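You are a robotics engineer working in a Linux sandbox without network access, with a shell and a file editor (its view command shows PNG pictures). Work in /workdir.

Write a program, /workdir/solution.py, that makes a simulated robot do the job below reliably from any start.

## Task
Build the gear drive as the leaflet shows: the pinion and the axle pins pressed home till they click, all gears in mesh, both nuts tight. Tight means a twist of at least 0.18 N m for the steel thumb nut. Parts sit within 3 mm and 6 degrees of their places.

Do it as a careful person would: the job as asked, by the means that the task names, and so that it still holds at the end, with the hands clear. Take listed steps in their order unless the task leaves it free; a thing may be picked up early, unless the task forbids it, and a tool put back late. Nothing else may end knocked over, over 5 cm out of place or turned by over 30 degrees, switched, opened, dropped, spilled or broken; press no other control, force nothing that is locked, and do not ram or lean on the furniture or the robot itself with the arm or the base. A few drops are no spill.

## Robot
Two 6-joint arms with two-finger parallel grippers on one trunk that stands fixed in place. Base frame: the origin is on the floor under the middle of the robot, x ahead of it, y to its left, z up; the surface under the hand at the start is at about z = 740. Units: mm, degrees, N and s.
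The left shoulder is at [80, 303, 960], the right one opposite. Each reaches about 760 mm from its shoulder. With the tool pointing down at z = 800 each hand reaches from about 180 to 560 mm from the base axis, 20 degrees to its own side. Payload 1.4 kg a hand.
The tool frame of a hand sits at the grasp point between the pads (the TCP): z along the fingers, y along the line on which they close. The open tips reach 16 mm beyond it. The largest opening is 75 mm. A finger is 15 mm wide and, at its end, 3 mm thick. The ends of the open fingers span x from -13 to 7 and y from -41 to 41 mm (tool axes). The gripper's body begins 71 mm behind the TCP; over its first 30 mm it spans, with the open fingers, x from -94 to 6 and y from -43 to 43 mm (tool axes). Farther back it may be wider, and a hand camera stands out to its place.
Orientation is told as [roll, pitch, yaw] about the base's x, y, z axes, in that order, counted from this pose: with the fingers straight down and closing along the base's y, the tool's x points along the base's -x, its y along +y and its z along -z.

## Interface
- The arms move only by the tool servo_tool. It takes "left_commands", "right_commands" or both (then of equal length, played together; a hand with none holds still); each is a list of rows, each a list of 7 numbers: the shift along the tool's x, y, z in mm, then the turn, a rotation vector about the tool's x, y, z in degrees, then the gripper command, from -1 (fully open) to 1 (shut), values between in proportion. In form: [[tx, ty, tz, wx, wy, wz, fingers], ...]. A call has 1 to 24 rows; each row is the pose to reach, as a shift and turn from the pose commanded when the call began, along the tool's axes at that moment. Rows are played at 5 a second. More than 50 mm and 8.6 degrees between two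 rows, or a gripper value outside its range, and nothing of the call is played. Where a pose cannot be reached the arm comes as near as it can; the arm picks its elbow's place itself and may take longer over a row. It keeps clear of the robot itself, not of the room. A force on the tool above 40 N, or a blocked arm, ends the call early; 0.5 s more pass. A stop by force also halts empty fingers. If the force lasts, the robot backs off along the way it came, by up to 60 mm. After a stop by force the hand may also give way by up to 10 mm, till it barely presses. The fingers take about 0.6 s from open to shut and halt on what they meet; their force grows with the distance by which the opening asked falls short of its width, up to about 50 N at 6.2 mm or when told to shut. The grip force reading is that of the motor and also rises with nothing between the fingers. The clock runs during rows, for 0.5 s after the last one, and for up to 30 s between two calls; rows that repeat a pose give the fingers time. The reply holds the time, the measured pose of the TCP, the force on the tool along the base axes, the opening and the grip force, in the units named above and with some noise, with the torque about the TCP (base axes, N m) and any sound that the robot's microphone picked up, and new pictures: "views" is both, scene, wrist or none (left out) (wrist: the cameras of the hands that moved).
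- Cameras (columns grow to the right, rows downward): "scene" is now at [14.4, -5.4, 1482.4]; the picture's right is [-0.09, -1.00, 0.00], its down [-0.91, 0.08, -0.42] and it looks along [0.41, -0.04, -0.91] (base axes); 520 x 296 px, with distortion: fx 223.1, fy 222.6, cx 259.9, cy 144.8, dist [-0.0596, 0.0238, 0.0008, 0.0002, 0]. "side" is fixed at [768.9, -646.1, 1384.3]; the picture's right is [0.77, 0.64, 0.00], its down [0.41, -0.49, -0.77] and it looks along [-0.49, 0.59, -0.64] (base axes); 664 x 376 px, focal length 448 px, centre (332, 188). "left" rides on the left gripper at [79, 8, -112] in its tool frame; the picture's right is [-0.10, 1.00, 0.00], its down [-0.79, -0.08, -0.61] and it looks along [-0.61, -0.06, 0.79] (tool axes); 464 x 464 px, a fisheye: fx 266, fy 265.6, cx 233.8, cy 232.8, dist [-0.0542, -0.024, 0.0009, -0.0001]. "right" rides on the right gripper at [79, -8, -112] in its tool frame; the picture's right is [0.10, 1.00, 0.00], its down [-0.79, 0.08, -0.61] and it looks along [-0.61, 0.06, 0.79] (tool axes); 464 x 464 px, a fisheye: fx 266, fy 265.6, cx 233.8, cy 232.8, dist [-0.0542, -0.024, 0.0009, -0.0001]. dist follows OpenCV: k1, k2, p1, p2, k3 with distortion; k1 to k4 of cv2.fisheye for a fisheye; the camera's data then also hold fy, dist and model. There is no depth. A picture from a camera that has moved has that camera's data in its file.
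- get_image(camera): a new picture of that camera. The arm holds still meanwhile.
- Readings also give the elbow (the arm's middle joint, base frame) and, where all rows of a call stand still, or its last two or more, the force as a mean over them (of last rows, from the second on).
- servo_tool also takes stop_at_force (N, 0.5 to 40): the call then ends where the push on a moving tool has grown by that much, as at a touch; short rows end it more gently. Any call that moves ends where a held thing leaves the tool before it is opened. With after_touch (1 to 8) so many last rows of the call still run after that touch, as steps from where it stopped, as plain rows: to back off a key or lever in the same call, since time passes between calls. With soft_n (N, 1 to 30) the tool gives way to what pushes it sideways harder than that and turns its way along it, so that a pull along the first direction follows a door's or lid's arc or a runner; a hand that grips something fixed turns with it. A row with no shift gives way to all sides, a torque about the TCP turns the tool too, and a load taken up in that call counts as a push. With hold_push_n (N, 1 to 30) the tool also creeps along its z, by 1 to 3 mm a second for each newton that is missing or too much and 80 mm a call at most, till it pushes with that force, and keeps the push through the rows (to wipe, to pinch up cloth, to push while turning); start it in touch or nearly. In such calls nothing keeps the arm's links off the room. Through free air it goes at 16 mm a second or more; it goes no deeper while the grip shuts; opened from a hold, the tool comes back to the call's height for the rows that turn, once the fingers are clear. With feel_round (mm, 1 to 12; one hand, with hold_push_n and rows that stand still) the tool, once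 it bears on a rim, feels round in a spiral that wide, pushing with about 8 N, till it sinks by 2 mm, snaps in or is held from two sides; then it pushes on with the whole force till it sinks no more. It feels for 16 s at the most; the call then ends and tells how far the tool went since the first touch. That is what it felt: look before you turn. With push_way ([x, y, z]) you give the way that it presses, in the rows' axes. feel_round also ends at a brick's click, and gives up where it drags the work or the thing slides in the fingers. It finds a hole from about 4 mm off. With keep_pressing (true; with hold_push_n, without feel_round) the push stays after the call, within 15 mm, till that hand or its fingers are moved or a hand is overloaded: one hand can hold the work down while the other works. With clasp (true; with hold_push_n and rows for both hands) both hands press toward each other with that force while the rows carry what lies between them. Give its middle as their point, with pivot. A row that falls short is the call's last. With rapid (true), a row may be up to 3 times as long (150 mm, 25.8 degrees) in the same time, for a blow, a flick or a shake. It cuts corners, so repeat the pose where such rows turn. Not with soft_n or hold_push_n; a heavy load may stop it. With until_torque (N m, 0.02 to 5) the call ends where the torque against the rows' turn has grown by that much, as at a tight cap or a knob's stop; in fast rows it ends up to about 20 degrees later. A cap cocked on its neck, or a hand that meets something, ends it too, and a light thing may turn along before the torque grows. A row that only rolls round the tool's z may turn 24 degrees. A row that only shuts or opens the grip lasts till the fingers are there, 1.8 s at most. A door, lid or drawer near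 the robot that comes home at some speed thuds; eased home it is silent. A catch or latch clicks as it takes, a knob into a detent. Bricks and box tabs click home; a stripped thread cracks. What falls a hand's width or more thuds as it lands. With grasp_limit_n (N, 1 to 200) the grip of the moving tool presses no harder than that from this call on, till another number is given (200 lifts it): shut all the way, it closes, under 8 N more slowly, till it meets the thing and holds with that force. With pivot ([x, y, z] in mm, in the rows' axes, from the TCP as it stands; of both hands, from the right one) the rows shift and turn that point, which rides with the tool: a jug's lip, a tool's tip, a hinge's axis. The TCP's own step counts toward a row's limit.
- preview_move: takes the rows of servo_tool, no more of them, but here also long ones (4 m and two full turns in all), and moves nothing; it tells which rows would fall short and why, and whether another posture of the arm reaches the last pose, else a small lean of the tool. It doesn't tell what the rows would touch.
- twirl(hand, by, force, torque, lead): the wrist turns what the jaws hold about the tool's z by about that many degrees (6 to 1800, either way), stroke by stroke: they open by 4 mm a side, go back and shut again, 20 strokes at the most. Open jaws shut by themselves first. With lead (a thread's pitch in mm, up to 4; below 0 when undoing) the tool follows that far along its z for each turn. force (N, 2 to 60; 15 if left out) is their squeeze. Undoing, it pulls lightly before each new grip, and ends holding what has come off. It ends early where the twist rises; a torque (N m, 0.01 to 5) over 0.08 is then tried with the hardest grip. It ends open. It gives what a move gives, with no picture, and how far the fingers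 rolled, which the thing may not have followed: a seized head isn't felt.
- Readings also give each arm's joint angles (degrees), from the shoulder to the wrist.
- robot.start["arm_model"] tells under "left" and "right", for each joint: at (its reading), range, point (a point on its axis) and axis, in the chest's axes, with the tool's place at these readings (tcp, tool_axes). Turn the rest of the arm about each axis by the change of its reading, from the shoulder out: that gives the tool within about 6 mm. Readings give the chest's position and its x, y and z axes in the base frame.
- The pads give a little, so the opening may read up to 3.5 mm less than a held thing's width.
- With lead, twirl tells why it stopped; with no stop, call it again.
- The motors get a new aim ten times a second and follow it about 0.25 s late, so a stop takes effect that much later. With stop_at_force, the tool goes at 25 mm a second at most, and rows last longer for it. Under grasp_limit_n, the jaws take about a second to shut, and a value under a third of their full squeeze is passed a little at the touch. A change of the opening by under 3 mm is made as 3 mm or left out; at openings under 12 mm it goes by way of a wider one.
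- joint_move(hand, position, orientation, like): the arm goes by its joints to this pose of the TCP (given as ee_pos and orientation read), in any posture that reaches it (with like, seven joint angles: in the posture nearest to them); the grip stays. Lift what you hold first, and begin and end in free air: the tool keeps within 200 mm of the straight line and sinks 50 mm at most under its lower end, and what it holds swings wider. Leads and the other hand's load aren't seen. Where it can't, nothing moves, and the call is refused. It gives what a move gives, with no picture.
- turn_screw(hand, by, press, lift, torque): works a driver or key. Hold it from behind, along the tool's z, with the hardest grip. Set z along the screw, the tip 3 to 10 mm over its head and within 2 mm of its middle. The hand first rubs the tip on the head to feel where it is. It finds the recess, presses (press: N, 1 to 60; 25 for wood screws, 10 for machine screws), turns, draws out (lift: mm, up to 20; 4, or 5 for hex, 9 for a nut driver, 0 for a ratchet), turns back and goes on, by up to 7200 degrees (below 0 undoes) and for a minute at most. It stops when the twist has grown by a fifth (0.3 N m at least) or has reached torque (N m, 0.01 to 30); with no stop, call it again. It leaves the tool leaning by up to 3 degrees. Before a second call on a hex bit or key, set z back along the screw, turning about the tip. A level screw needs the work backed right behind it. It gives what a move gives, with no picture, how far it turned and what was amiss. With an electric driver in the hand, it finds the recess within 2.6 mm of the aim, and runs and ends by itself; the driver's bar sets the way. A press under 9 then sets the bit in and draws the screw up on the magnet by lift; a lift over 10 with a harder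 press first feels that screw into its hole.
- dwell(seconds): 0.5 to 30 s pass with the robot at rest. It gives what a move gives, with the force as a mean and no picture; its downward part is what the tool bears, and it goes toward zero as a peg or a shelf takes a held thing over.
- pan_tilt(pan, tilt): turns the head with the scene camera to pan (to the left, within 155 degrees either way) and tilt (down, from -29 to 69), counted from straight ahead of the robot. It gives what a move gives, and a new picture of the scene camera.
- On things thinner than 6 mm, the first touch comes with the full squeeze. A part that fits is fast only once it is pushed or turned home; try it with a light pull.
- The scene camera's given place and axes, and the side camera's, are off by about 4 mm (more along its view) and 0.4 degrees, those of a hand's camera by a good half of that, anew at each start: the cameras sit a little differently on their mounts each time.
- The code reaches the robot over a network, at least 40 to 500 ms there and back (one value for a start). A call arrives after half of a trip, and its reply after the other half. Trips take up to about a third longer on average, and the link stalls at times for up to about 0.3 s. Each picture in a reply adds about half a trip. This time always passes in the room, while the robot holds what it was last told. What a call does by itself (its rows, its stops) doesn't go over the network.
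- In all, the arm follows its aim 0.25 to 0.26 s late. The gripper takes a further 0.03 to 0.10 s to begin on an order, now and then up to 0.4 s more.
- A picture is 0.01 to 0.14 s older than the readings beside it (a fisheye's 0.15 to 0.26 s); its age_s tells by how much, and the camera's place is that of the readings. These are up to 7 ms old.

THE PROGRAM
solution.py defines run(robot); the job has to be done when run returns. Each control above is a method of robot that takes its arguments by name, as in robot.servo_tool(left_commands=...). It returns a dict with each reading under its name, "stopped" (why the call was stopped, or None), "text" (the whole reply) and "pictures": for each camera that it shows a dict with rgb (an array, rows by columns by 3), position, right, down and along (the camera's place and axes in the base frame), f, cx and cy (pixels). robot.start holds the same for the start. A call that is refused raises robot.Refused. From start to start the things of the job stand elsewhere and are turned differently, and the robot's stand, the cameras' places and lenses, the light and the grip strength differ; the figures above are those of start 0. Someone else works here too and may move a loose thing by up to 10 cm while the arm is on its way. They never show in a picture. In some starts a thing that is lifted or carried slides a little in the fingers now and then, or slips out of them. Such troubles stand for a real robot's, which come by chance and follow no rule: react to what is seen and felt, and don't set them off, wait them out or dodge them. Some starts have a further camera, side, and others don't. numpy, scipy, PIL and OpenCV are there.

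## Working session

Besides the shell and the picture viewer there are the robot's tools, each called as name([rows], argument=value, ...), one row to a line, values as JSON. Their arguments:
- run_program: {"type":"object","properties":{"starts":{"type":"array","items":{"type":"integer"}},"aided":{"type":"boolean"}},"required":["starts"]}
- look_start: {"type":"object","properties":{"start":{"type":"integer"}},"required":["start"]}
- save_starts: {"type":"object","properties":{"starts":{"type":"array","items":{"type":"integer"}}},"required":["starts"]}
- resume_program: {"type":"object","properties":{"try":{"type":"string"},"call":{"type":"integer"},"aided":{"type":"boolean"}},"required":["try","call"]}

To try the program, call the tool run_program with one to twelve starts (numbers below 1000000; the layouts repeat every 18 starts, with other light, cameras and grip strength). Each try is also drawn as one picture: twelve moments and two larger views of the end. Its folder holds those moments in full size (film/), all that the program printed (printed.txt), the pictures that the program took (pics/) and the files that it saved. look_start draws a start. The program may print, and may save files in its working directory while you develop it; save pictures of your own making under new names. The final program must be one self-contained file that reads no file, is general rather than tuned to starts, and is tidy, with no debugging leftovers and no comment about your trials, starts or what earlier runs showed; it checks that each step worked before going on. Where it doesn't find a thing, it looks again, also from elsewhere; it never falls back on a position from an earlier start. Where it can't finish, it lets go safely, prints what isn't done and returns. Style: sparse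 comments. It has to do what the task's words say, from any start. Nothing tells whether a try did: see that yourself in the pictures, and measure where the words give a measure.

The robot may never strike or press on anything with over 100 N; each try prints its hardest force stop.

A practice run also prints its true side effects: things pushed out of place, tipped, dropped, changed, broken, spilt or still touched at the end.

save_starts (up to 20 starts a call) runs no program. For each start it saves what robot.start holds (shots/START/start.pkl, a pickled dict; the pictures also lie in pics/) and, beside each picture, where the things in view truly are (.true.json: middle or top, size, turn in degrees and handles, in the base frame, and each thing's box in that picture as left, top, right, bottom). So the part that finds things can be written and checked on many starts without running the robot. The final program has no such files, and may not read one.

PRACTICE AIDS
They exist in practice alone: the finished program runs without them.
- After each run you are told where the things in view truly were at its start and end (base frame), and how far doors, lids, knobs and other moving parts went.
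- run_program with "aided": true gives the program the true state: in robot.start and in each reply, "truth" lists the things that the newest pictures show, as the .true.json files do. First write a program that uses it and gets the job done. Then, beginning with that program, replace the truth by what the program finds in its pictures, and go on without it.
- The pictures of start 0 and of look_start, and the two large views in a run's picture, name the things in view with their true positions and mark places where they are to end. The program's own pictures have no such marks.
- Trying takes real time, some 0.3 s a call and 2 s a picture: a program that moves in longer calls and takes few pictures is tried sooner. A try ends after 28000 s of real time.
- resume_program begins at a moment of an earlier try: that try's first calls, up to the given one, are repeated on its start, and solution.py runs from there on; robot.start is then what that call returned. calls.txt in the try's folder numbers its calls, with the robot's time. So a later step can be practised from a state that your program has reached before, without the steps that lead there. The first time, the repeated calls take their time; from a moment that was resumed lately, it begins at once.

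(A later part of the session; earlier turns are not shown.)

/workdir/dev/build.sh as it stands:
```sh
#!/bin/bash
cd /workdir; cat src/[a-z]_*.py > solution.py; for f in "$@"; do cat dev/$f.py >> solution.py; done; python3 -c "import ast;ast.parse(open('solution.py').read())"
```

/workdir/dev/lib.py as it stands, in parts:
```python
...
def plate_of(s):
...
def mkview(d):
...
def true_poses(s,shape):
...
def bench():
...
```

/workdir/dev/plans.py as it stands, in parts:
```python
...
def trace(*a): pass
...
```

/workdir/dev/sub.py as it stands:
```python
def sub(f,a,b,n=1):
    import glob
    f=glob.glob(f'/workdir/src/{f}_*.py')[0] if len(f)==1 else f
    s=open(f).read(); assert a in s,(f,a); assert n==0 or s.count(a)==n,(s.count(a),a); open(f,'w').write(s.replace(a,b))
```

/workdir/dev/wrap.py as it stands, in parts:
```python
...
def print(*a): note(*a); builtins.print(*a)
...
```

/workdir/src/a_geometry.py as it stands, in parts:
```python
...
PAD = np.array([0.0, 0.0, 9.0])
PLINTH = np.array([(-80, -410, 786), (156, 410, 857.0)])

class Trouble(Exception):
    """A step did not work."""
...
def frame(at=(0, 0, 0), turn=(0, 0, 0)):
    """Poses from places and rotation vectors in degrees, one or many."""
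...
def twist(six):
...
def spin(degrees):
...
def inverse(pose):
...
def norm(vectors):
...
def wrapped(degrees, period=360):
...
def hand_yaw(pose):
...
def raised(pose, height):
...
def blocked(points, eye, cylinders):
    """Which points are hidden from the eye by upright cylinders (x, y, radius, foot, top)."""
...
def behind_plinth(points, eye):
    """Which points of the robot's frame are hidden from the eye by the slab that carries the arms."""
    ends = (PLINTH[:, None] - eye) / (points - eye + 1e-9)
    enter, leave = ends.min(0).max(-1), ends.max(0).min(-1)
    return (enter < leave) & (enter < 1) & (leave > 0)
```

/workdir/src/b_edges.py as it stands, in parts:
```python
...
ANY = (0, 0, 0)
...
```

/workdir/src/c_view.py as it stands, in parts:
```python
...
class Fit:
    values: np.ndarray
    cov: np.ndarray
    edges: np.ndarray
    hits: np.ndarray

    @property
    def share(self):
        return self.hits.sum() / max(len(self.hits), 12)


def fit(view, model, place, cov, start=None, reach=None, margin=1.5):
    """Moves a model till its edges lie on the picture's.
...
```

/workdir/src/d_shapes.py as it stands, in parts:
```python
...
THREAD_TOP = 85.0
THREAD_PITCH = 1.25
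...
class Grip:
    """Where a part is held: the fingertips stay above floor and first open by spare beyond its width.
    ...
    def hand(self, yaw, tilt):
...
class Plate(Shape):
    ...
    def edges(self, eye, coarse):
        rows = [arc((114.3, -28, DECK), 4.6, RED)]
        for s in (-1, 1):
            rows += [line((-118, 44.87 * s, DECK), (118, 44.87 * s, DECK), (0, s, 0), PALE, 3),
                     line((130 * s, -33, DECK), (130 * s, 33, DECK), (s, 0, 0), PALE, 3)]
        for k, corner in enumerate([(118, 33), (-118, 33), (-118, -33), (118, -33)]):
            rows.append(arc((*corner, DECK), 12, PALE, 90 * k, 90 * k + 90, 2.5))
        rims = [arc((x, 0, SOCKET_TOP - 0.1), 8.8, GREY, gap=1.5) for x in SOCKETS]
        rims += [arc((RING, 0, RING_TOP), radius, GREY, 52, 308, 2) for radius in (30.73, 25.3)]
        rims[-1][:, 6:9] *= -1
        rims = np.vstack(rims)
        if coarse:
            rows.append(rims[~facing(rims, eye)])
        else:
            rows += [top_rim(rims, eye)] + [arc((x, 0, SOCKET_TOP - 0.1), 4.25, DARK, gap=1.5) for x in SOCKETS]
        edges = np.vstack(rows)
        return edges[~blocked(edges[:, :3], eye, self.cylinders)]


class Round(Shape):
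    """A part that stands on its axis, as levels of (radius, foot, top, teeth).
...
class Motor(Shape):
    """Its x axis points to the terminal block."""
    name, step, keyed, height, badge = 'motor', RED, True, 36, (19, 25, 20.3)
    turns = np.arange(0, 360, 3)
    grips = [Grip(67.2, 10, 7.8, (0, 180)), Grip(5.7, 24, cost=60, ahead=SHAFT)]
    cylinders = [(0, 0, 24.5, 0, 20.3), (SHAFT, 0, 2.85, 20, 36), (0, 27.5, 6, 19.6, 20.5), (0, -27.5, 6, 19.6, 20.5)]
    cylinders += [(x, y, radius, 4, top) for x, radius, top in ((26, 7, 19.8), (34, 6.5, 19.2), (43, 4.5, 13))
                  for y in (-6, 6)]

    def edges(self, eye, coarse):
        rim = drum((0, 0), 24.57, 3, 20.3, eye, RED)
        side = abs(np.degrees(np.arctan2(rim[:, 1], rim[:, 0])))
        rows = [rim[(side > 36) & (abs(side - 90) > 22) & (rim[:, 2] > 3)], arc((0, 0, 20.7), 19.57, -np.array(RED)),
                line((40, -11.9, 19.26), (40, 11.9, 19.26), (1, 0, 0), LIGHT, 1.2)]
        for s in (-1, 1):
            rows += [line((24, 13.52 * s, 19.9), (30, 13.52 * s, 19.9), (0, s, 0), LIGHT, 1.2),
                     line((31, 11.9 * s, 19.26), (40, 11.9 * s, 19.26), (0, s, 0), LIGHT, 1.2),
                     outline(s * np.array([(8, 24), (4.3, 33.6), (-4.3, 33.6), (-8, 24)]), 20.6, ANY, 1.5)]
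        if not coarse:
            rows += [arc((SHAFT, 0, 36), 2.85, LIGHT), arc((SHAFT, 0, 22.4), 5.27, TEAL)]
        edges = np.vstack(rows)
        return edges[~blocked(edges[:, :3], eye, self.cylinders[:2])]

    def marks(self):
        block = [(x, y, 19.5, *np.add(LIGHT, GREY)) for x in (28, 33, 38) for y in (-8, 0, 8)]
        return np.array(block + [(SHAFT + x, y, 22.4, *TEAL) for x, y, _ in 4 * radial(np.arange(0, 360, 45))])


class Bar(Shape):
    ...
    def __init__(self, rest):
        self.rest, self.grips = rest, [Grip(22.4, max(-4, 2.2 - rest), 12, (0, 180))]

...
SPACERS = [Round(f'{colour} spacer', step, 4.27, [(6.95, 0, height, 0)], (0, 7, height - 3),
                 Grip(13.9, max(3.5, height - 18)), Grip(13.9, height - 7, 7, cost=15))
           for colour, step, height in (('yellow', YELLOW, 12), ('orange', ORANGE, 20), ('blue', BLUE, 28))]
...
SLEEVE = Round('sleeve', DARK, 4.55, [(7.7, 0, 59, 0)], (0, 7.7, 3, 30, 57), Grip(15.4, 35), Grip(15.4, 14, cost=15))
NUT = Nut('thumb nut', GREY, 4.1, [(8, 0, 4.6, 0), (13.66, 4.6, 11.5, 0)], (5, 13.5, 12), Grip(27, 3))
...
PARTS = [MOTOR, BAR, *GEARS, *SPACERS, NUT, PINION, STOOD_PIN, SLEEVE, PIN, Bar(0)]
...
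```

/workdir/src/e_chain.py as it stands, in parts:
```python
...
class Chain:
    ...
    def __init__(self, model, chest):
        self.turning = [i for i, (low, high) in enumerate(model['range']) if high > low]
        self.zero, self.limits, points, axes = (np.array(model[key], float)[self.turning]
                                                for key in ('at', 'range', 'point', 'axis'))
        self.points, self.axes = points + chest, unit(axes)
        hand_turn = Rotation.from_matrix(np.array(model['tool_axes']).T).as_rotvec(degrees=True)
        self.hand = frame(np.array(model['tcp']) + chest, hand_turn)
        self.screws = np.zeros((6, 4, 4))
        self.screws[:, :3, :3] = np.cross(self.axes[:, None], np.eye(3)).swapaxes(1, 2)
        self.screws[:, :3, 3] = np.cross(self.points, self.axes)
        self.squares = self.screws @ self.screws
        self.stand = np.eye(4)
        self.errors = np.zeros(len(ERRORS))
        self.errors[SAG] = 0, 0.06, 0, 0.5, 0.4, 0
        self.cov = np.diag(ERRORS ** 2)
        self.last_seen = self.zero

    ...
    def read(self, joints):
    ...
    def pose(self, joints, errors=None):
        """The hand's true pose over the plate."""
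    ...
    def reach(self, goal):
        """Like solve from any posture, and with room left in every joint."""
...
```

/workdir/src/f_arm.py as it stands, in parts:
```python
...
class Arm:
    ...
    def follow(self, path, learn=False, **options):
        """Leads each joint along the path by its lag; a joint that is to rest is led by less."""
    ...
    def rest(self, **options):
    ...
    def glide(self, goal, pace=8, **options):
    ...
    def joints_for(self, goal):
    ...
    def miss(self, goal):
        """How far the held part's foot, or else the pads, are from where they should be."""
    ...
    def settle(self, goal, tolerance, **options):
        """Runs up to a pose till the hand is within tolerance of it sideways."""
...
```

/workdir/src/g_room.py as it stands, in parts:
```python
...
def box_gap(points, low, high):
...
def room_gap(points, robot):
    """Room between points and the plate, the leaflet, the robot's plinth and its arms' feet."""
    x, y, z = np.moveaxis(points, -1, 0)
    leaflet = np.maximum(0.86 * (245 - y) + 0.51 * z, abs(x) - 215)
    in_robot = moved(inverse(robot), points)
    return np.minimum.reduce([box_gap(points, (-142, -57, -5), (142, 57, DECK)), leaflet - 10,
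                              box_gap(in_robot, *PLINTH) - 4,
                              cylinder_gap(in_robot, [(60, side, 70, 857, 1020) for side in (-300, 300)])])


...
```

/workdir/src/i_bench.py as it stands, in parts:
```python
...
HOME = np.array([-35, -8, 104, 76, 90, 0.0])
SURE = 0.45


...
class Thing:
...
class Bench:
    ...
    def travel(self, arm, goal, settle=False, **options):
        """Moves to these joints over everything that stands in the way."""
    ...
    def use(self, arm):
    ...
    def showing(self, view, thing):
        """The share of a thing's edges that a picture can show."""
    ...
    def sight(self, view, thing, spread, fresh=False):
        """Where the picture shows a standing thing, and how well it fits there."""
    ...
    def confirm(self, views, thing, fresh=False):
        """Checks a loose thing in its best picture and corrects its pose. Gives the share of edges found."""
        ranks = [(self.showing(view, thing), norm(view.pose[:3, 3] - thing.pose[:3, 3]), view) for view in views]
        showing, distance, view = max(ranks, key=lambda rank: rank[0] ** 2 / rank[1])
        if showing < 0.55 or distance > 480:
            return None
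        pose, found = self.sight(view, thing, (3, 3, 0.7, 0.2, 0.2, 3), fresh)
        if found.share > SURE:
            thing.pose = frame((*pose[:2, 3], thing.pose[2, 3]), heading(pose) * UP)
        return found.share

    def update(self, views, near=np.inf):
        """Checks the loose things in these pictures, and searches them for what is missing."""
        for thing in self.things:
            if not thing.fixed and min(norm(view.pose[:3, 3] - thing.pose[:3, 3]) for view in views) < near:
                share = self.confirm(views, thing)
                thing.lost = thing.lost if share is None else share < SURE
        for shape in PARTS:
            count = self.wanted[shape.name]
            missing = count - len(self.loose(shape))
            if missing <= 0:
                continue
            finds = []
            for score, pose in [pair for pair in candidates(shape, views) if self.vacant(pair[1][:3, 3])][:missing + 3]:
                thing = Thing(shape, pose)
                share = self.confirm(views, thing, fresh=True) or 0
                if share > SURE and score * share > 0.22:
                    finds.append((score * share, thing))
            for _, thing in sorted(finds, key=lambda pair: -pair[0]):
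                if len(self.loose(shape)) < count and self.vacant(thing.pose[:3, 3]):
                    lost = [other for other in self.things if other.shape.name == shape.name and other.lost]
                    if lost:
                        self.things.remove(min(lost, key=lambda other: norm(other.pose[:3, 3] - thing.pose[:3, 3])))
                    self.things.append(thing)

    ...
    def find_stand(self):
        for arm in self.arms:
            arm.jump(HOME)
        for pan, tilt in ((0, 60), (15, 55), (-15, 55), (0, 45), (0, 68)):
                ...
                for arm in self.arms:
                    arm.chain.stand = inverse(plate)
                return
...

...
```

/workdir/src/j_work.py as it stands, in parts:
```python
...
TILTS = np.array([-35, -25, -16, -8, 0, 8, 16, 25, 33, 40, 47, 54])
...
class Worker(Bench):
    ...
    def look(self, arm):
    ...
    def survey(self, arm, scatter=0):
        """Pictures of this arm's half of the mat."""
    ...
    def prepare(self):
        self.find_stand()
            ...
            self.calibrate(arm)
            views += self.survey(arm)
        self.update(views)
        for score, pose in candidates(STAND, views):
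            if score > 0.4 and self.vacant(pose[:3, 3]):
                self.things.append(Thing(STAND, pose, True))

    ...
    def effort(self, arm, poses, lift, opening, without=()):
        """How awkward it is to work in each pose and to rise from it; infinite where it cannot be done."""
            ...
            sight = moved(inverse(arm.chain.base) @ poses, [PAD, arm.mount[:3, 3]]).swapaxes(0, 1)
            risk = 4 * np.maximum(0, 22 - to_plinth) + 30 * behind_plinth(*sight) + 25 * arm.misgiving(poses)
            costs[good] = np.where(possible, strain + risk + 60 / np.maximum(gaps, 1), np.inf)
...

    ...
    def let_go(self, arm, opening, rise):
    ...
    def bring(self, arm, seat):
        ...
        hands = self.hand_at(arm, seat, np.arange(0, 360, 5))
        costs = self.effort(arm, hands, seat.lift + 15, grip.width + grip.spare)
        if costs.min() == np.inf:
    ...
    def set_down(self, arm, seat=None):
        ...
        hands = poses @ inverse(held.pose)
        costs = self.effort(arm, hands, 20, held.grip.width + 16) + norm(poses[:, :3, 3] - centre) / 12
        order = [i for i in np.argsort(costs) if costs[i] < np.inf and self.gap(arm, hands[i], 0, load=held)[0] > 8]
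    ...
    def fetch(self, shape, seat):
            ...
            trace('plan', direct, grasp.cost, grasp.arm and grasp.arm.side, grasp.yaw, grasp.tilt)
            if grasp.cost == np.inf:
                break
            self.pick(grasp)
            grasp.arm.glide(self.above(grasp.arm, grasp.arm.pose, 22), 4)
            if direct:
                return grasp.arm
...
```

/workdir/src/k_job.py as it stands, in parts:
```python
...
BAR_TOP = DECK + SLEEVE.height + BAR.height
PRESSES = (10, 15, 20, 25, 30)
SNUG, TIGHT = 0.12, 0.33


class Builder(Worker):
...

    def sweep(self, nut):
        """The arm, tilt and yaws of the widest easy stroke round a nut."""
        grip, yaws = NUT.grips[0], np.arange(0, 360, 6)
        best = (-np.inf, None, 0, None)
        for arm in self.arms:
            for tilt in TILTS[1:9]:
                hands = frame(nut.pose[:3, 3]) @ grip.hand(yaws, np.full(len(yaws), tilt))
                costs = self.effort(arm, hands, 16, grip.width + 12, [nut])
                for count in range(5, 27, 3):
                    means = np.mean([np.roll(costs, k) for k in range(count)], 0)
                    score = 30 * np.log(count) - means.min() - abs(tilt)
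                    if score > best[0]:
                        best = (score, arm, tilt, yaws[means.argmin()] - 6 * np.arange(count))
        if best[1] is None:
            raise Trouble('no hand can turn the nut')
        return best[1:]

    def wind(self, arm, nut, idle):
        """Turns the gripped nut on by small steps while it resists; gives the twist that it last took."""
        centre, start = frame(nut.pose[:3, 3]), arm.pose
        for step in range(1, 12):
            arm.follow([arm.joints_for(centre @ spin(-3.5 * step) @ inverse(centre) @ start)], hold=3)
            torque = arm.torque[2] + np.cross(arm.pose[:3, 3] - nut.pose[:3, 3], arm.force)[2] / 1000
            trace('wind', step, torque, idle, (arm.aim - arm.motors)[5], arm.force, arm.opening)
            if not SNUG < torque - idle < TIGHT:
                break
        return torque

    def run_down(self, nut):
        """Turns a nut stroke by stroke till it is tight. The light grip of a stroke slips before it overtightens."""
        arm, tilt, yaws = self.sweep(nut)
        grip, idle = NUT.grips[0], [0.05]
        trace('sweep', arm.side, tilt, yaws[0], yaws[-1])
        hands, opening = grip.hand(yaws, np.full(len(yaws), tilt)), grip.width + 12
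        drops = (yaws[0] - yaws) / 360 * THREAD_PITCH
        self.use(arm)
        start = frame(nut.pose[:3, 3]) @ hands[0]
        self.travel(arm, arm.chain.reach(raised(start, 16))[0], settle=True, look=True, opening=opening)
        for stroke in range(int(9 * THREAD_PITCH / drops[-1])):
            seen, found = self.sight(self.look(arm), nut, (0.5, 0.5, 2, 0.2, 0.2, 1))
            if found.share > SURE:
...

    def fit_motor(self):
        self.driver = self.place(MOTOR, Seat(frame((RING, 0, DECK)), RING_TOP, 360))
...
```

```bash
cd /workdir; cat > dev/p1.py <<'E'
exec(open('dev/sub.py').read())
sub('a', "(156, 410, 857.0)", "(162, 410, 857.0)")
sub('a', "ends = (PLINTH[:, None] - eye) / (points - eye + 1e-9)", "ends = (PLINTH[:, None] + (7, 0, 0) - eye) / (points - eye + 1e-9)")
sub('e', "        self.stand = np.eye(4)\n", "        self.stand = self.base = np.eye(4)\n")
sub('e', '''    @property
    def base(self):
        """The robot's true pose by the plate."""
        return twist(self.errors[:6]) @ self.stand

''', '')
sub('g', "box_gap(in_robot, *PLINTH) - 4,", "box_gap(in_robot, *PLINTH),")
sub('i', "arm.chain.stand = inverse(plate)", "arm.chain.stand = arm.chain.base = inverse(plate)")
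sub('j', '''            views += self.survey(arm)
        self.update(views)''', '''            views += self.survey(arm)
        for arm in self.arms:
            arm.chain.base = twist(sum(other.chain.errors[:6] for other in self.arms) / 3) @ arm.chain.stand
        self.update(views)''')
sub('j', "4 * np.maximum(0, 22 - to_plinth)", "4 * np.maximum(0, 16 - to_plinth)")
sub('d', "Grip(67.2, 10, 7.8, (0, 180))", "Grip(67.2, 4, 7.8, (0, 180))")
sub('d', "max(-4, 2.2 - rest)", "max(-8, 2.2 - rest)")
sub('d', "max(3.5, height - 18)", "max(2.4, height - 18)")
sub('d', '''        edges = np.vstack(rows)
        edges = edges[~blocked(edges[:, :3], eye, self.solid)]
        before_itself''', '''        edges = np.vstack(rows)
        edges = edges[~blocked(edges[:, :3], eye, self.solid)]
        if self is SLEEVE and not coarse:
            edges[(edges[:, 2] == self.height) & (edges[:, 5] == 0), 9:] = ANY
        before_itself''')
sub('i', '''        pose, found = self.sight(view, thing, (3, 3, 0.7, 0.2, 0.2, 3), fresh)
''', '''        pose, found = max((self.sight(view, thing, (3, 3, 0.7, 0.2, 0.2, 3), anew)
                           for anew in {fresh, fresh or thing.shape.keyed}), key=lambda pair: pair[1].hits.sum())
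''')
sub('j', "costs = self.effort(arm, hands, seat.lift + 15, grip.width + grip.spare)", "costs = self.effort(arm, raised(hands, 2.5), seat.lift + 12, grip.width + grip.spare)")
sub('j', "costs = self.effort(arm, hands, 20, held.grip.width + 16) + norm(poses[:, :3, 3] - centre) / 12",
  "costs = self.effort(arm, raised(hands, 4), 16, held.grip.width + 16) + norm(poses[:, :3, 3] - centre) / 12")
sub('j', '''            if grasp.cost == np.inf:
                break
''', '''            if grasp.cost == np.inf:
                for thing in things:
                    thing.lost = True
                break
''')
s=open('src/k_job.py').read()
a=s.index('    def sweep(self, nut):'); b=s.index('    def fit_motor(self):')
s=s[:a]+'''    def sweep(self, nut):
        """The arm, tilt and yaws of the widest easy stroke round a nut."""
        grip, yaws = NUT.grips[0], np.arange(0, 360, STRIDE)
        best = (-np.inf, None, 0, None)
        for arm in self.arms:
            for tilt in TILTS[1:9]:
                hands = frame(nut.pose[:3, 3]) @ grip.hand(yaws, np.full(len(yaws), tilt))
                costs = self.effort(arm, hands, 16, grip.width + 12, [nut])
                for count in range(5, 24, 3):
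                    means = np.mean([np.roll(costs, k) for k in range(count)], 0)
                    score = 30 * np.log(count) - means.min() - abs(tilt)
                    if score > best[0]:
                        best = (score, arm, tilt, yaws[means.argmin()] - STRIDE * np.arange(count))
        if best[1] is None:
            raise Trouble('no hand can turn the nut')
        return best[1:]

    def wind(self, arm, nut, idle):
        """Turns the gripped nut on by small steps while it resists; gives the most twist that the arm felt."""
        centre, start, most = frame(nut.pose[:3, 3]), arm.pose, -np.inf
        for step in range(1, 13):
            arm.follow([arm.joints_for(centre @ spin(-3.5 * step) @ inverse(centre) @ start)], hold=3)
            torque = arm.torque[2] + np.cross(arm.pose[:3, 3] - nut.pose[:3, 3], arm.force)[2] / 1000
            trace('wind', step, torque, idle, (arm.aim - arm.motors)[5], arm.force, arm.opening)
            most = max(most, torque)
            if not SNUG < most - idle < TIGHT:
                break
        return most

    def run_down(self, nut):
        """Turns a nut stroke by stroke with a light grip till it resists, then tightens it with the full grip."""
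        def check_grip():
            if abs(arm.opening - grip.width + 1) > 3:
                raise Trouble('the fingers are not round the nut')

        arm, tilt, yaws = self.sweep(nut)
        grip, idle, resisted = NUT.grips[0], [0.05], False
        trace('sweep', arm.side, tilt, yaws[0], yaws[-1])
        hands, opening = grip.hand(yaws, np.full(len(yaws), tilt)), grip.width + 12
        drops = (yaws[0] - yaws) / 360 * THREAD_PITCH
        self.use(arm)
        start = frame(nut.pose[:3, 3]) @ hands[0]
        self.travel(arm, arm.chain.reach(raised(start, 16))[0], settle=True, look=True, opening=opening)
        for stroke in range(int(11 * THREAD_PITCH / drops[-1])):
            seen, found = self.sight(self.look(arm), nut, (0.5, 0.5, 2, 0.2, 0.2, 1))
            if found.share > SURE:
                nut.pose[2, 3] = np.clip(0.6 * nut.pose[2, 3] + 0.4 * (seen[2, 3] - 0.8), BAR_TOP, THREAD_TOP)
            poses = frame(nut.pose[:3, 3]) @ hands
            if stroke == 0:
                arm.glide(poses[0], 2)
            if norm(arm.miss(poses[0])) > 2.5:
                arm.settle(poses[0], 1.5)
            trace('stroke', stroke, nut.pose[2, 3], seen[2, 3], found.share, arm.miss(poses[0]))
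            testing = stroke < 3 or resisted or nut.pose[2, 3] < BAR_TOP + 1.5
            arm.rest(opening=0, hold=3, grasp_limit_n=200 if testing else 20)
            check_grip()
            load = self.wind(arm, nut, np.median(idle)) - np.median(idle) if testing else 0
            if load >= TIGHT:
                self.let_go(arm, opening, 25)
                return
            resisted = True
            if load <= SNUG:
                idle += [np.median(idle) + load] * testing
                ahead = wrapped(yaws - hand_yaw(arm.pose)) < -2
                with suppress(Trouble):
                    arm.follow(arm.chain.reach(raised(poses, -1.5 - drops))[0][ahead], hold=1,
                               grasp_limit_n=20, until_torque=0.15)
                    resisted = False
                check_grip()
            done = np.argmin(abs(wrapped(yaws - hand_yaw(arm.pose))))
            trace('turned', yaws[0] - yaws[done], resisted, arm.torque[2], arm.reply['stopped'])
            nut.pose[2, 3] = max(BAR_TOP, nut.pose[2, 3] - drops[done])
            arm.rest(opening=opening, hold=3)
            arm.follow(arm.chain.reach(frame(nut.pose[:3, 3]) @ hands)[0][max(done - 1, 0)::-1], look=True)
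        raise Trouble('the nut does not get tight')

'''+s[b:]
s=s.replace("SNUG, TIGHT = 0.12, 0.33\n","SNUG, TIGHT = 0.1, 0.31\nSTRIDE = 360 / 52\n")
open('src/k_job.py','w').write(s)
E
python3 dev/p1.py; python3 dev/plans.py 0 4 5 & python3 dev/plans.py 9 12 1; wait
```

```text
0 yesp:r-8/0/64 slsl:l33/0/73 sweep:r0/152.30769230769232 sweep:r0/152.30769230769232 16
9 momo:l8/0/74 sweep:l0/152.30769230769232 sweep:r0/152.30769230769232 18
4 sweep:l0/152.30769230769232 sweep:r0/152.30769230769232 16
12 *momo:r33/0/38 yesp:l40/0/98 *blsp:r54/0/74 yege:l25/0/56 slsl:r33/0/74 sweep:l16/152.30769230769232 sweep:r0/152.30769230769232 14
1 *momo:r47/60/115 yesp:l25/0/45 slsl:l40/0/85 thnu:r33/0/65 sweep:l8/152.30769230769232 thnu:r33/0/59 sweep:r8/152.30769230769232 12
5 slsl:r0/0/62 sweep:l0/152.30769230769232 sweep:r0/152.30769230769232 16
```

```bash
cd /workdir; cat > dev/t10.py <<'E'
exec(open('/workdir/dev/lib.py').read())
# share of edges for the true parts in all early views in which they show
def mk(d,base):
    v=mkview(d); v.on_robot=inverse(base)@v.pose; return v
out={}
for r in sys.argv[1:]:
    s=int(r.split('start')[1]); L=load(r+'/'); b=bench(); base=inverse(plate_of(s))
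    b.things=[Thing(sh,p) for sh in PARTS[:-2] for p in true_poses(s,sh)]
    for d in L['views'][:30]:
        v=mk(d,base)
        for t in b.things:
            dist=norm(v.pose[:3,3]-t.pose[:3,3])
            if dist<400 and b.showing(v,t)>0.55:
                p,f=b.sight(v,t,(3,3,.7,.2,.2,3),t.shape.keyed)
                if norm(p[:2,3]-t.pose[:2,3])<8: out.setdefault(t.shape.name,[]).append(f.share)
for k,v in out.items(): print(k,len(v),np.percentile(v,[0,5,25,50,75]).round(2))
E
sed -i 's#glob.glob(f./workdir/runs/{run}\*/log.pkl.)#glob.glob(f"/workdir/runs/{run.rstrip(chr(47))}{(chr(42),str())[run[-1]==chr(47)]}/log.pkl")#' dev/lib.py; grep -n "def load" -A1 dev/lib.py; time python3 dev/t10.py 026_start0 026_start5 026_start4 026_start12
```

```text
27:def load(run):
28-    L=pickle.load(open(glob.glob(f"/workdir/runs/{run.rstrip(chr(47))}{(chr(42),str())[run[-1]==chr(47)]}/log.pkl")[0],'rb')); return L
motor 32 [0.6  0.65 0.78 0.88 0.9 ]
bridge bar 69 [0.71 0.77 0.88 0.98 1.  ]
yellow gear 30 [0.47 0.54 0.62 0.67 0.71]
blue gear 35 [0.62 0.72 0.77 0.79 0.82]
blue spacer 25 [0.77 0.79 0.86 0.88 0.91]
axle pin 108 [0.44 0.65 0.78 0.88 0.93]
orange spacer 54 [0.53 0.69 0.81 0.86 0.93]
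thumb nut 52 [0.73 0.84 1.   1.   1.  ]
sleeve 76 [0.42 0.58 0.8  0.84 0.9 ]
yellow spacer 35 [0.57 0.57 0.72 0.82 0.87]
pinion 36 [0.55 0.6  0.64 0.68 0.74]
orange gear 28 [0.5  0.52 0.62 0.68 0.73]
real	0m27.301s
user	0m26.781s
sys	0m0.653s
```

```bash
cd /workdir; cat > dev/p1.py <<'E'
exec(open('dev/sub.py').read())
sub('i', "SURE = 0.45\n", "SURE, CERTAIN = 0.45, 0.52\n")
sub('i', "thing.lost = thing.lost if share is None else share < SURE", "thing.lost = thing.lost if share is None else share < (CERTAIN if thing.lost else SURE)")
sub('i', "if share > SURE and score * share > 0.22:", "if share > CERTAIN and score * share > 0.22:")
E
python3 dev/p1.py; dev/build.sh wrap x6
```

```text
(no output)
```

run_program(starts=[1,2,3,5,6,7,8])

```text
start 1: the program crashed; ended at 1256 s after 444 calls; force stops 0; side effects: rd nut1 is still touched; picture: runs/027_start1/film.png
truly, at the start (base frame, mm): red gear motor middle [647.0, -79.0, 767.0], turned -163.0 degrees; yellow spacer middle [566.0, 335.0, 755.0], turned 145.0 degrees; yellow gear middle [525.0, 278.0, 765.0], turned -90.0 degrees; orange spacer middle [328.0, 133.0, 759.0], turned 78.0 degrees; orange gear middle [374.0, 362.0, 761.0], turned 59.0 degrees; blue spacer middle [399.0, 263.0, 763.0], turned 95.0 degrees; blue gear middle [618.0, 284.0, 757.0], turned -5.0 degrees; black sleeve middle [598.0, 73.0, 779.0], turned 131.0 degrees; black sleeve middle [467.0, 276.0, 779.0], turned -106.0 degrees; bridge bar middle [370.0, -10.0, 764.0], turned -90.0 degrees; white pinion middle [489.0, -354.0, 758.0], turned -33.0 degrees; axle pin middle [490.0, -210.0, 783.0], turned -90.0 degrees; axle pin middle [490.0, -260.0, 783.0], turned -90.0 degrees; axle pin middle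 [490.0, -310.0, 783.0], turned -90.0 degrees; steel thumb nut middle [645.0, -226.0, 755.0], turned 63.0 degrees; steel thumb nut middle [420.0, -339.0, 755.0], turned -21.0 degrees
truly, at the end (base frame, mm): red gear motor middle [490.0, -71.0, 779.0], turned -89.0 degrees; yellow spacer middle [490.0, -9.0, 781.0], turned -168.0 degrees; yellow gear middle [490.0, -9.0, 803.0], turned -120.0 degrees; orange spacer middle [489.0, 28.0, 785.0], turned 29.0 degrees; orange gear middle [489.0, 27.0, 807.0], turned -174.0 degrees; blue spacer middle [489.0, 64.0, 789.0], turned -28.0 degrees; blue gear middle [489.0, 64.0, 811.0], turned -73.0 degrees; black sleeve middle [490.0, -124.0, 791.0], turned 136.0 degrees; black sleeve middle [489.0, 104.0, 791.0], turned 48.0 degrees; bridge bar middle [489.0, -9.0, 823.0], turned -90.0 degrees; white pinion middle [489.0, -46.0, 796.0], turned -48.0 degrees; axle pin middle [490.0, 64.0, 795.0], turned -15.0 degrees; axle pin middle [490.0, 27.0, 795.0], turned -54.0 degrees; axle pin middle [490.0, -9.0, 795.0], turned -101.0 degrees; steel thumb nut middle [645.0, -226.0, 755.0], turned 63.0 degrees; steel thumb nut middle [489.0, 104.0, 838.0], turned -13.0 degrees
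Traceback (most recent call last):
  File "solution.py", line 1979, in run
    note('STEP', name, robot.t, robot.n); save(b, f'state{k}'); step()
                                                                ~~~~^^
  File "solution.py", line 1882, in fit_nut
    self.run_down(nut)
    ~~~~~~~~~~~~~^^^^^
  File "solution.py", line 1839, in run_down
    idle += [np.median(idle) + load] * testing
            ~~~~~~~~~~~~~~~~~~~~~~~~~^~~~~~~~~
TypeError: can't multiply sequence by non-int of type 'numpy.bool'

start 2: the program crashed; ended at 1448 s after 478 calls; force stops 0; side effects: rd nut1 is still touched; picture: runs/027_start2/film.png
truly, at the start (base frame, mm): red gear motor middle [340.0, -252.0, 767.0], turned -57.0 degrees; yellow spacer middle [379.0, 417.0, 755.0], turned 106.0 degrees; yellow gear middle [529.0, 362.0, 765.0], turned 76.0 degrees; orange spacer middle [476.0, 273.0, 759.0], turned 70.0 degrees; orange gear middle [586.0, 133.0, 761.0], turned 142.0 degrees; blue spacer middle [353.0, 19.0, 763.0], turned -65.0 degrees; blue gear middle [562.0, -37.0, 757.0], turned -49.0 degrees; black sleeve middle [357.0, 190.0, 779.0], turned -127.0 degrees; black sleeve middle [414.0, 405.0, 779.0], turned -92.0 degrees; bridge bar middle [320.0, 40.0, 764.0], turned -90.0 degrees; white pinion middle [437.0, -342.0, 758.0], turned -105.0 degrees; axle pin middle [440.0, -160.0, 783.0], turned -90.0 degrees; axle pin middle [440.0, -210.0, 783.0], turned -90.0 degrees; axle pin middle [440.0, -260.0, 783.0], turned -90.0 degrees; steel thumb nut middle [499.0, -374.0, 755.0], turned -29.0 degrees; steel thumb nut middle [339.0, -121.0, 755.0], turned -62.0 degrees
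truly, at the end (base frame, mm): red gear motor middle [441.0, -21.0, 779.0], turned -90.0 degrees; yellow spacer middle [440.0, 41.0, 781.0], turned -106.0 degrees; yellow gear middle [440.0, 41.0, 803.0], turned -153.0 degrees; orange spacer middle [440.0, 77.0, 785.0], turned 33.0 degrees; orange gear middle [440.0, 77.0, 807.0], turned 168.0 degrees; blue spacer middle [441.0, 114.0, 789.0], turned -124.0 degrees; blue gear middle [441.0, 114.0, 811.0], turned -37.0 degrees; black sleeve middle [441.0, -73.0, 791.0], turned 11.0 degrees; black sleeve middle [441.0, 154.0, 791.0], turned -66.0 degrees; bridge bar middle [441.0, 40.0, 823.0], turned -90.0 degrees; white pinion middle [440.0, 5.0, 796.0], turned -71.0 degrees; axle pin middle [440.0, 41.0, 795.0], turned -150.0 degrees; axle pin middle [440.0, 78.0, 795.0], turned -20.0 degrees; axle pin middle [440.0, 114.0, 795.0], turned 11.0 degrees; steel thumb nut middle [499.0, -374.0, 755.0], turned -29.0 degrees; steel thumb nut middle [440.0, 155.0, 838.0], turned 10.0 degrees
Traceback (most recent call last):
  File "solution.py", line 1979, in run
    note('STEP', name, robot.t, robot.n); save(b, f'state{k}'); step()
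                                                                ~~~~^^
  File "solution.py", line 1882, in fit_nut
    self.run_down(nut)
    ~~~~~~~~~~~~~^^^^^
  File "solution.py", line 1839, in run_down
    idle += [np.median(idle) + load] * testing
            ~~~~~~~~~~~~~~~~~~~~~~~~~^~~~~~~~~
TypeError: can't multiply sequence by non-int of type 'numpy.bool'

start 3: the program crashed; ended at 1557 s after 518 calls; force stops 0; side effects: rd nut1 is still touched; picture: runs/027_start3/film.png
truly, at the start (base frame, mm): red gear motor middle [619.0, -431.0, 767.0], turned -56.0 degrees; yellow spacer middle [356.0, 250.0, 755.0], turned -34.0 degrees; yellow gear middle [355.0, 321.0, 765.0], turned -132.0 degrees; orange spacer middle [524.0, 133.0, 759.0], turned 123.0 degrees; orange gear middle [499.0, 310.0, 761.0], turned -148.0 degrees; blue spacer middle [539.0, -52.0, 763.0], turned 151.0 degrees; blue gear middle [607.0, -2.0, 757.0], turned 88.0 degrees; black sleeve middle [582.0, -64.0, 779.0], turned -27.0 degrees; black sleeve middle [280.0, 38.0, 779.0], turned -122.0 degrees; bridge bar middle [320.0, -60.0, 764.0], turned -90.0 degrees; white pinion middle [621.0, -204.0, 758.0], turned 145.0 degrees; axle pin middle [440.0, -260.0, 783.0], turned -90.0 degrees; axle pin middle [440.0, -310.0, 783.0], turned -90.0 degrees; axle pin middle [440.0, -360.0, 783.0], turned -90.0 degrees; steel thumb nut middle [528.0, -218.0, 755.0], turned -66.0 degrees; steel thumb nut middle [486.0, -355.0, 755.0], turned 25.0 degrees
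truly, at the end (base frame, mm): red gear motor middle [440.0, -122.0, 779.0], turned -94.0 degrees; yellow gear middle [441.0, -60.0, 803.0], turned 137.0 degrees; orange spacer middle [441.0, -23.0, 785.0], turned 112.0 degrees; orange gear middle [440.0, -23.0, 807.0], turned -22.0 degrees; blue spacer middle [441.0, 14.0, 789.0], turned 152.0 degrees; blue gear middle [441.0, 14.0, 811.0], turned 47.0 degrees; black sleeve middle [441.0, -175.0, 791.0], turned -40.0 degrees; black sleeve middle [440.0, 54.0, 791.0], turned -42.0 degrees; bridge bar middle [441.0, -60.0, 823.0], turned -90.0 degrees; white pinion middle [441.0, -97.0, 796.0], turned 143.0 degrees; axle pin middle [441.0, -60.0, 795.0], turned -159.0 degrees; axle pin middle [441.0, -23.0, 796.0], turned -46.0 degrees; axle pin middle [441.0, 13.0, 795.0], turned -159.0 degrees; steel thumb nut middle [528.0, -218.0, 755.0], turned -66.0 degrees; steel thumb nut middle [441.0, 54.0, 838.0], turned 162.0 degrees; long plywood base middle [441.0, -60.0, 796.0], turned -90.0 degrees
Traceback (most recent call last):
  File "solution.py", line 1979, in run
    note('STEP', name, robot.t, robot.n); save(b, f'state{k}'); step()
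                                                                ~~~~^^
  File "solution.py", line 1882, in fit_nut
    self.run_down(nut)
    ~~~~~~~~~~~~~^^^^^
  File "solution.py", line 1839, in run_down
    idle += [np.median(idle) + load] * testing
            ~~~~~~~~~~~~~~~~~~~~~~~~~^~~~~~~~~
TypeError: can't multiply sequence by non-int of type 'numpy.bool'

start 5: the program ran to its end; ended at 1051 s after 386 calls; force stops 1, the hardest at 40 N; side effects: none; picture: runs/027_start5/film.png
truly, at the start (base frame, mm): red gear motor middle [254.0, -323.0, 767.0], turned -155.0 degrees; yellow spacer middle [437.0, 71.0, 755.0], turned -130.0 degrees; yellow gear middle [354.0, 349.0, 765.0], turned 142.0 degrees; orange spacer middle [533.0, 213.0, 759.0], turned -53.0 degrees; orange gear middle [282.0, 225.0, 761.0], turned -115.0 degrees; blue spacer middle [280.0, 315.0, 763.0], turned 47.0 degrees; blue gear middle [459.0, 330.0, 757.0], turned 66.0 degrees; black sleeve middle [500.0, 138.0, 779.0], turned -165.0 degrees; black sleeve middle [172.0, 137.0, 779.0], turned 39.0 degrees; bridge bar middle [220.0, 40.0, 764.0], turned -90.0 degrees; white pinion middle [537.0, -99.0, 758.0], turned 134.0 degrees; axle pin middle [340.0, -160.0, 783.0], turned -90.0 degrees; axle pin middle [340.0, -210.0, 783.0], turned -90.0 degrees; axle pin middle [340.0, -260.0, 783.0], turned -90.0 degrees; steel thumb nut middle [383.0, -355.0, 755.0], turned -51.0 degrees; steel thumb nut middle [203.0, -227.0, 755.0], turned 12.0 degrees
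truly, at the end (base frame, mm): red gear motor middle [340.0, -22.0, 779.0], turned -90.0 degrees; yellow spacer middle [340.0, 40.0, 781.0], turned 142.0 degrees; yellow gear middle [340.0, 40.0, 803.0], turned -150.0 degrees; orange spacer middle [340.0, 77.0, 785.0], turned -37.0 degrees; orange gear middle [339.0, 77.0, 807.0], turned -162.0 degrees; blue spacer middle [340.0, 114.0, 789.0], turned -16.0 degrees; blue gear middle [340.0, 114.0, 811.0], turned 35.0 degrees; black sleeve middle [339.0, 154.0, 791.0], turned 19.0 degrees; black sleeve middle [172.0, 137.0, 779.0], turned 39.0 degrees; bridge bar middle [220.0, 40.0, 764.0], turned -90.0 degrees; white pinion middle [340.0, 3.0, 796.0], turned 176.0 degrees; axle pin middle [340.0, 40.0, 795.0], turned -125.0 degrees; axle pin middle [340.0, 77.0, 795.0], turned -120.0 degrees; axle pin middle [340.0, 113.0, 795.0], turned -135.0 degrees; steel thumb nut middle [383.0, -355.0, 755.0], turned -51.0 degrees; steel thumb nut middle [203.0, -227.0, 755.0], turned 12.0 degrees
sleeve 2 the right arm was stopped: right hand out of reach, approached as far as the arm can

start 6: the program crashed; ended at 1194 s after 450 calls; force stops 0; side effects: rd nut1 is still touched; picture: runs/027_start6/film.png
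truly, at the start (base frame, mm): red gear motor middle [504.0, -21.0, 767.0], turned 110.0 degrees; yellow spacer middle [505.0, 340.0, 755.0], turned -31.0 degrees; yellow gear middle [409.0, 347.0, 765.0], turned -84.0 degrees; orange spacer middle [324.0, 35.0, 759.0], turned -71.0 degrees; orange gear middle [304.0, 355.0, 761.0], turned -118.0 degrees; blue spacer middle [521.0, 111.0, 763.0], turned -137.0 degrees; blue gear middle [542.0, 248.0, 757.0], turned -77.0 degrees; black sleeve middle [224.0, 178.0, 779.0], turned -17.0 degrees; black sleeve middle [303.0, 198.0, 779.0], turned 95.0 degrees; bridge bar middle [270.0, -10.0, 764.0], turned -90.0 degrees; white pinion middle [465.0, -119.0, 758.0], turned -32.0 degrees; axle pin middle [390.0, -210.0, 783.0], turned -90.0 degrees; axle pin middle [390.0, -260.0, 783.0], turned -90.0 degrees; axle pin middle [390.0, -310.0, 783.0], turned -90.0 degrees; steel thumb nut middle [326.0, -188.0, 755.0], turned 78.0 degrees; steel thumb nut middle [266.0, -376.0, 755.0], turned 106.0 degrees
truly, at the end (base frame, mm): red gear motor middle [390.0, -71.0, 779.0], turned -90.0 degrees; yellow spacer middle [390.0, -10.0, 781.0], turned -74.0 degrees; yellow gear middle [390.0, -10.0, 803.0], turned -9.0 degrees; orange spacer middle [390.0, 27.0, 785.0], turned -70.0 degrees; orange gear middle [390.0, 27.0, 807.0], turned 115.0 degrees; blue spacer middle [390.0, 63.0, 789.0], turned -23.0 degrees; blue gear middle [390.0, 63.0, 811.0], turned -72.0 degrees; black sleeve middle [390.0, 104.0, 791.0], turned 39.0 degrees; black sleeve middle [390.0, -124.0, 791.0], turned 121.0 degrees; bridge bar middle [390.0, -10.0, 823.0], turned -90.0 degrees; white pinion middle [390.0, -46.0, 796.0], turned -80.0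 degrees; axle pin middle [390.0, 27.0, 795.0], turned 175.0 degrees; axle pin middle [390.0, 63.0, 795.0], turned -1.0 degrees; axle pin middle [390.0, -10.0, 795.0], turned -59.0 degrees; steel thumb nut middle [326.0, -188.0, 755.0], turned 78.0 degrees; steel thumb nut middle [390.0, 104.0, 838.0], turned -112.0 degrees
Traceback (most recent call last):
  File "solution.py", line 1979, in run
    note('STEP', name, robot.t, robot.n); save(b, f'state{k}'); step()
                                                                ~~~~^^
  File "solution.py", line 1882, in fit_nut
    self.run_down(nut)
    ~~~~~~~~~~~~~^^^^^
  File "solution.py", line 1839, in run_down
    idle += [np.median(idle) + load] * testing
            ~~~~~~~~~~~~~~~~~~~~~~~~~^~~~~~~~~
TypeError: can't multiply sequence by non-int of type 'numpy.bool'

start 7: the program crashed; ended at 1063 s after 386 calls; force stops 0; side effects: rd nut1 is still touched; picture: runs/027_start7/film.png
truly, at the start (base frame, mm): red gear motor middle [549.0, -70.0, 767.0], turned -139.0 degrees; yellow gear middle [550.0, 354.0, 765.0], turned 133.0 degrees; orange spacer middle [554.0, 82.0, 759.0], turned 122.0 degrees; orange gear middle [613.0, 151.0, 761.0], turned -164.0 degrees; blue spacer middle [519.0, 109.0, 763.0], turned -66.0 degrees; blue gear middle [517.0, 187.0, 757.0], turned -57.0 degrees; black sleeve middle [550.0, 1.0, 779.0], turned 72.0 degrees; black sleeve middle [328.0, 333.0, 779.0], turned -148.0 degrees; bridge bar middle [320.0, -10.0, 764.0], turned -90.0 degrees; white pinion middle [387.0, -383.0, 758.0], turned 172.0 degrees; axle pin middle [440.0, -210.0, 783.0], turned -90.0 degrees; axle pin middle [440.0, -260.0, 783.0], turned -90.0 degrees; axle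 pin middle [440.0, -310.0, 783.0], turned -90.0 degrees; steel thumb nut middle [575.0, -309.0, 755.0], turned -173.0 degrees; steel thumb nut middle [504.0, -217.0, 755.0], turned -127.0 degrees; long plywood base middle [440.0, -10.0, 796.0], turned -90.0 degrees
truly, at the end (base frame, mm): red gear motor middle [440.0, -71.0, 779.0], turned -90.0 degrees; yellow gear middle [440.0, -10.0, 803.0], turned 138.0 degrees; orange spacer middle [440.0, 27.0, 785.0], turned 160.0 degrees; orange gear middle [440.0, 27.0, 807.0], turned -150.0 degrees; blue spacer middle [440.0, 63.0, 789.0], turned -62.0 degrees; blue gear middle [440.0, 63.0, 811.0], turned -65.0 degrees; black sleeve middle [440.0, -124.0, 791.0], turned 41.0 degrees; black sleeve middle [440.0, 104.0, 791.0], turned -8.0 degrees; bridge bar middle [440.0, -10.0, 823.0], turned -90.0 degrees; white pinion middle [440.0, -45.0, 796.0], turned -143.0 degrees; axle pin middle [440.0, 27.0, 795.0], turned 95.0 degrees; axle pin middle [440.0, -9.0, 795.0], turned 35.0 degrees; axle pin middle [440.0, 63.0, 795.0], turned 134.0 degrees; steel thumb nut middle [575.0, -309.0, 755.0], turned -173.0 degrees; steel thumb nut middle [440.0, 104.0, 838.0], turned -154.0 degrees; long plywood base middle [440.0, -10.0, 796.0], turned -90.0 degrees
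Traceback (most recent call last):
  File "solution.py", line 1979, in run
    note('STEP', name, robot.t, robot.n); save(b, f'state{k}'); step()
                                                                ~~~~^^
  File "solution.py", line 1882, in fit_nut
    self.run_down(nut)
    ~~~~~~~~~~~~~^^^^^
  File "solution.py", line 1839, in run_down
    idle += [np.median(idle) + load] * testing
            ~~~~~~~~~~~~~~~~~~~~~~~~~^~~~~~~~~
TypeError: can't multiply sequence by non-int of type 'numpy.bool'

start 8: the program crashed; ended at 1173 s after 445 calls; force stops 0; side effects: rd nut1 is still touched; picture: runs/027_start8/film.png
truly, at the start (base frame, mm): red gear motor middle [606.0, -114.0, 767.0], turned -56.0 degrees; yellow spacer middle [585.0, 249.0, 755.0], turned -116.0 degrees; yellow gear middle [658.0, 170.0, 765.0], turned -100.0 degrees; orange spacer middle [327.0, 319.0, 759.0], turned 62.0 degrees; orange gear middle [418.0, 366.0, 761.0], turned 48.0 degrees; blue spacer middle [674.0, 293.0, 763.0], turned 167.0 degrees; blue gear middle [617.0, 434.0, 757.0], turned -86.0 degrees; black sleeve middle [338.0, 198.0, 779.0], turned 0.0 degrees; black sleeve middle [414.0, 211.0, 779.0], turned 24.0 degrees; bridge bar middle [370.0, 90.0, 764.0], turned -90.0 degrees; white pinion middle [597.0, -192.0, 758.0], turned 152.0 degrees; axle pin middle [490.0, -110.0, 783.0], turned -90.0 degrees; axle pin middle [490.0, -160.0, 783.0], turned -90.0 degrees; axle pin middle [490.0, -210.0, 783.0], turned -90.0 degrees; steel thumb nut middle [469.0, -286.0, 755.0], turned 84.0 degrees; steel thumb nut middle [396.0, -242.0, 755.0], turned 97.0 degrees
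truly, at the end (base frame, mm): red gear motor middle [491.0, 30.0, 779.0], turned -87.0 degrees; yellow spacer middle [490.0, 91.0, 781.0], turned -108.0 degrees; yellow gear middle [490.0, 91.0, 803.0], turned -75.0 degrees; orange spacer middle [490.0, 127.0, 785.0], turned -157.0 degrees; orange gear middle [490.0, 128.0, 807.0], turned 98.0 degrees; blue spacer middle [490.0, 164.0, 789.0], turned 167.0 degrees; blue gear middle [490.0, 164.0, 811.0], turned -162.0 degrees; black sleeve middle [491.0, -24.0, 791.0], turned -61.0 degrees; black sleeve middle [490.0, 204.0, 791.0], turned -171.0 degrees; bridge bar middle [490.0, 90.0, 823.0], turned -90.0 degrees; white pinion middle [490.0, 55.0, 796.0], turned 157.0 degrees; axle pin middle [490.0, 91.0, 795.0], turned -20.0 degrees; axle pin middle [490.0, 128.0, 795.0], turned -30.0 degrees; axle pin middle [490.0, 164.0, 795.0], turned -15.0 degrees; steel thumb nut middle [469.0, -286.0, 755.0], turned 84.0 degrees; steel thumb nut middle [490.0, 205.0, 838.0], turned 48.0 degrees
Traceback (most recent call last):
  File "solution.py", line 1979, in run
    note('STEP', name, robot.t, robot.n); save(b, f'state{k}'); step()
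                                                                ~~~~^^
  File "solution.py", line 1882, in fit_nut
    self.run_down(nut)
    ~~~~~~~~~~~~~^^^^^
  File "solution.py", line 1839, in run_down
    idle += [np.median(idle) + load] * testing
            ~~~~~~~~~~~~~~~~~~~~~~~~~^~~~~~~~~
TypeError: can't multiply sequence by non-int of type 'numpy.bool'
```

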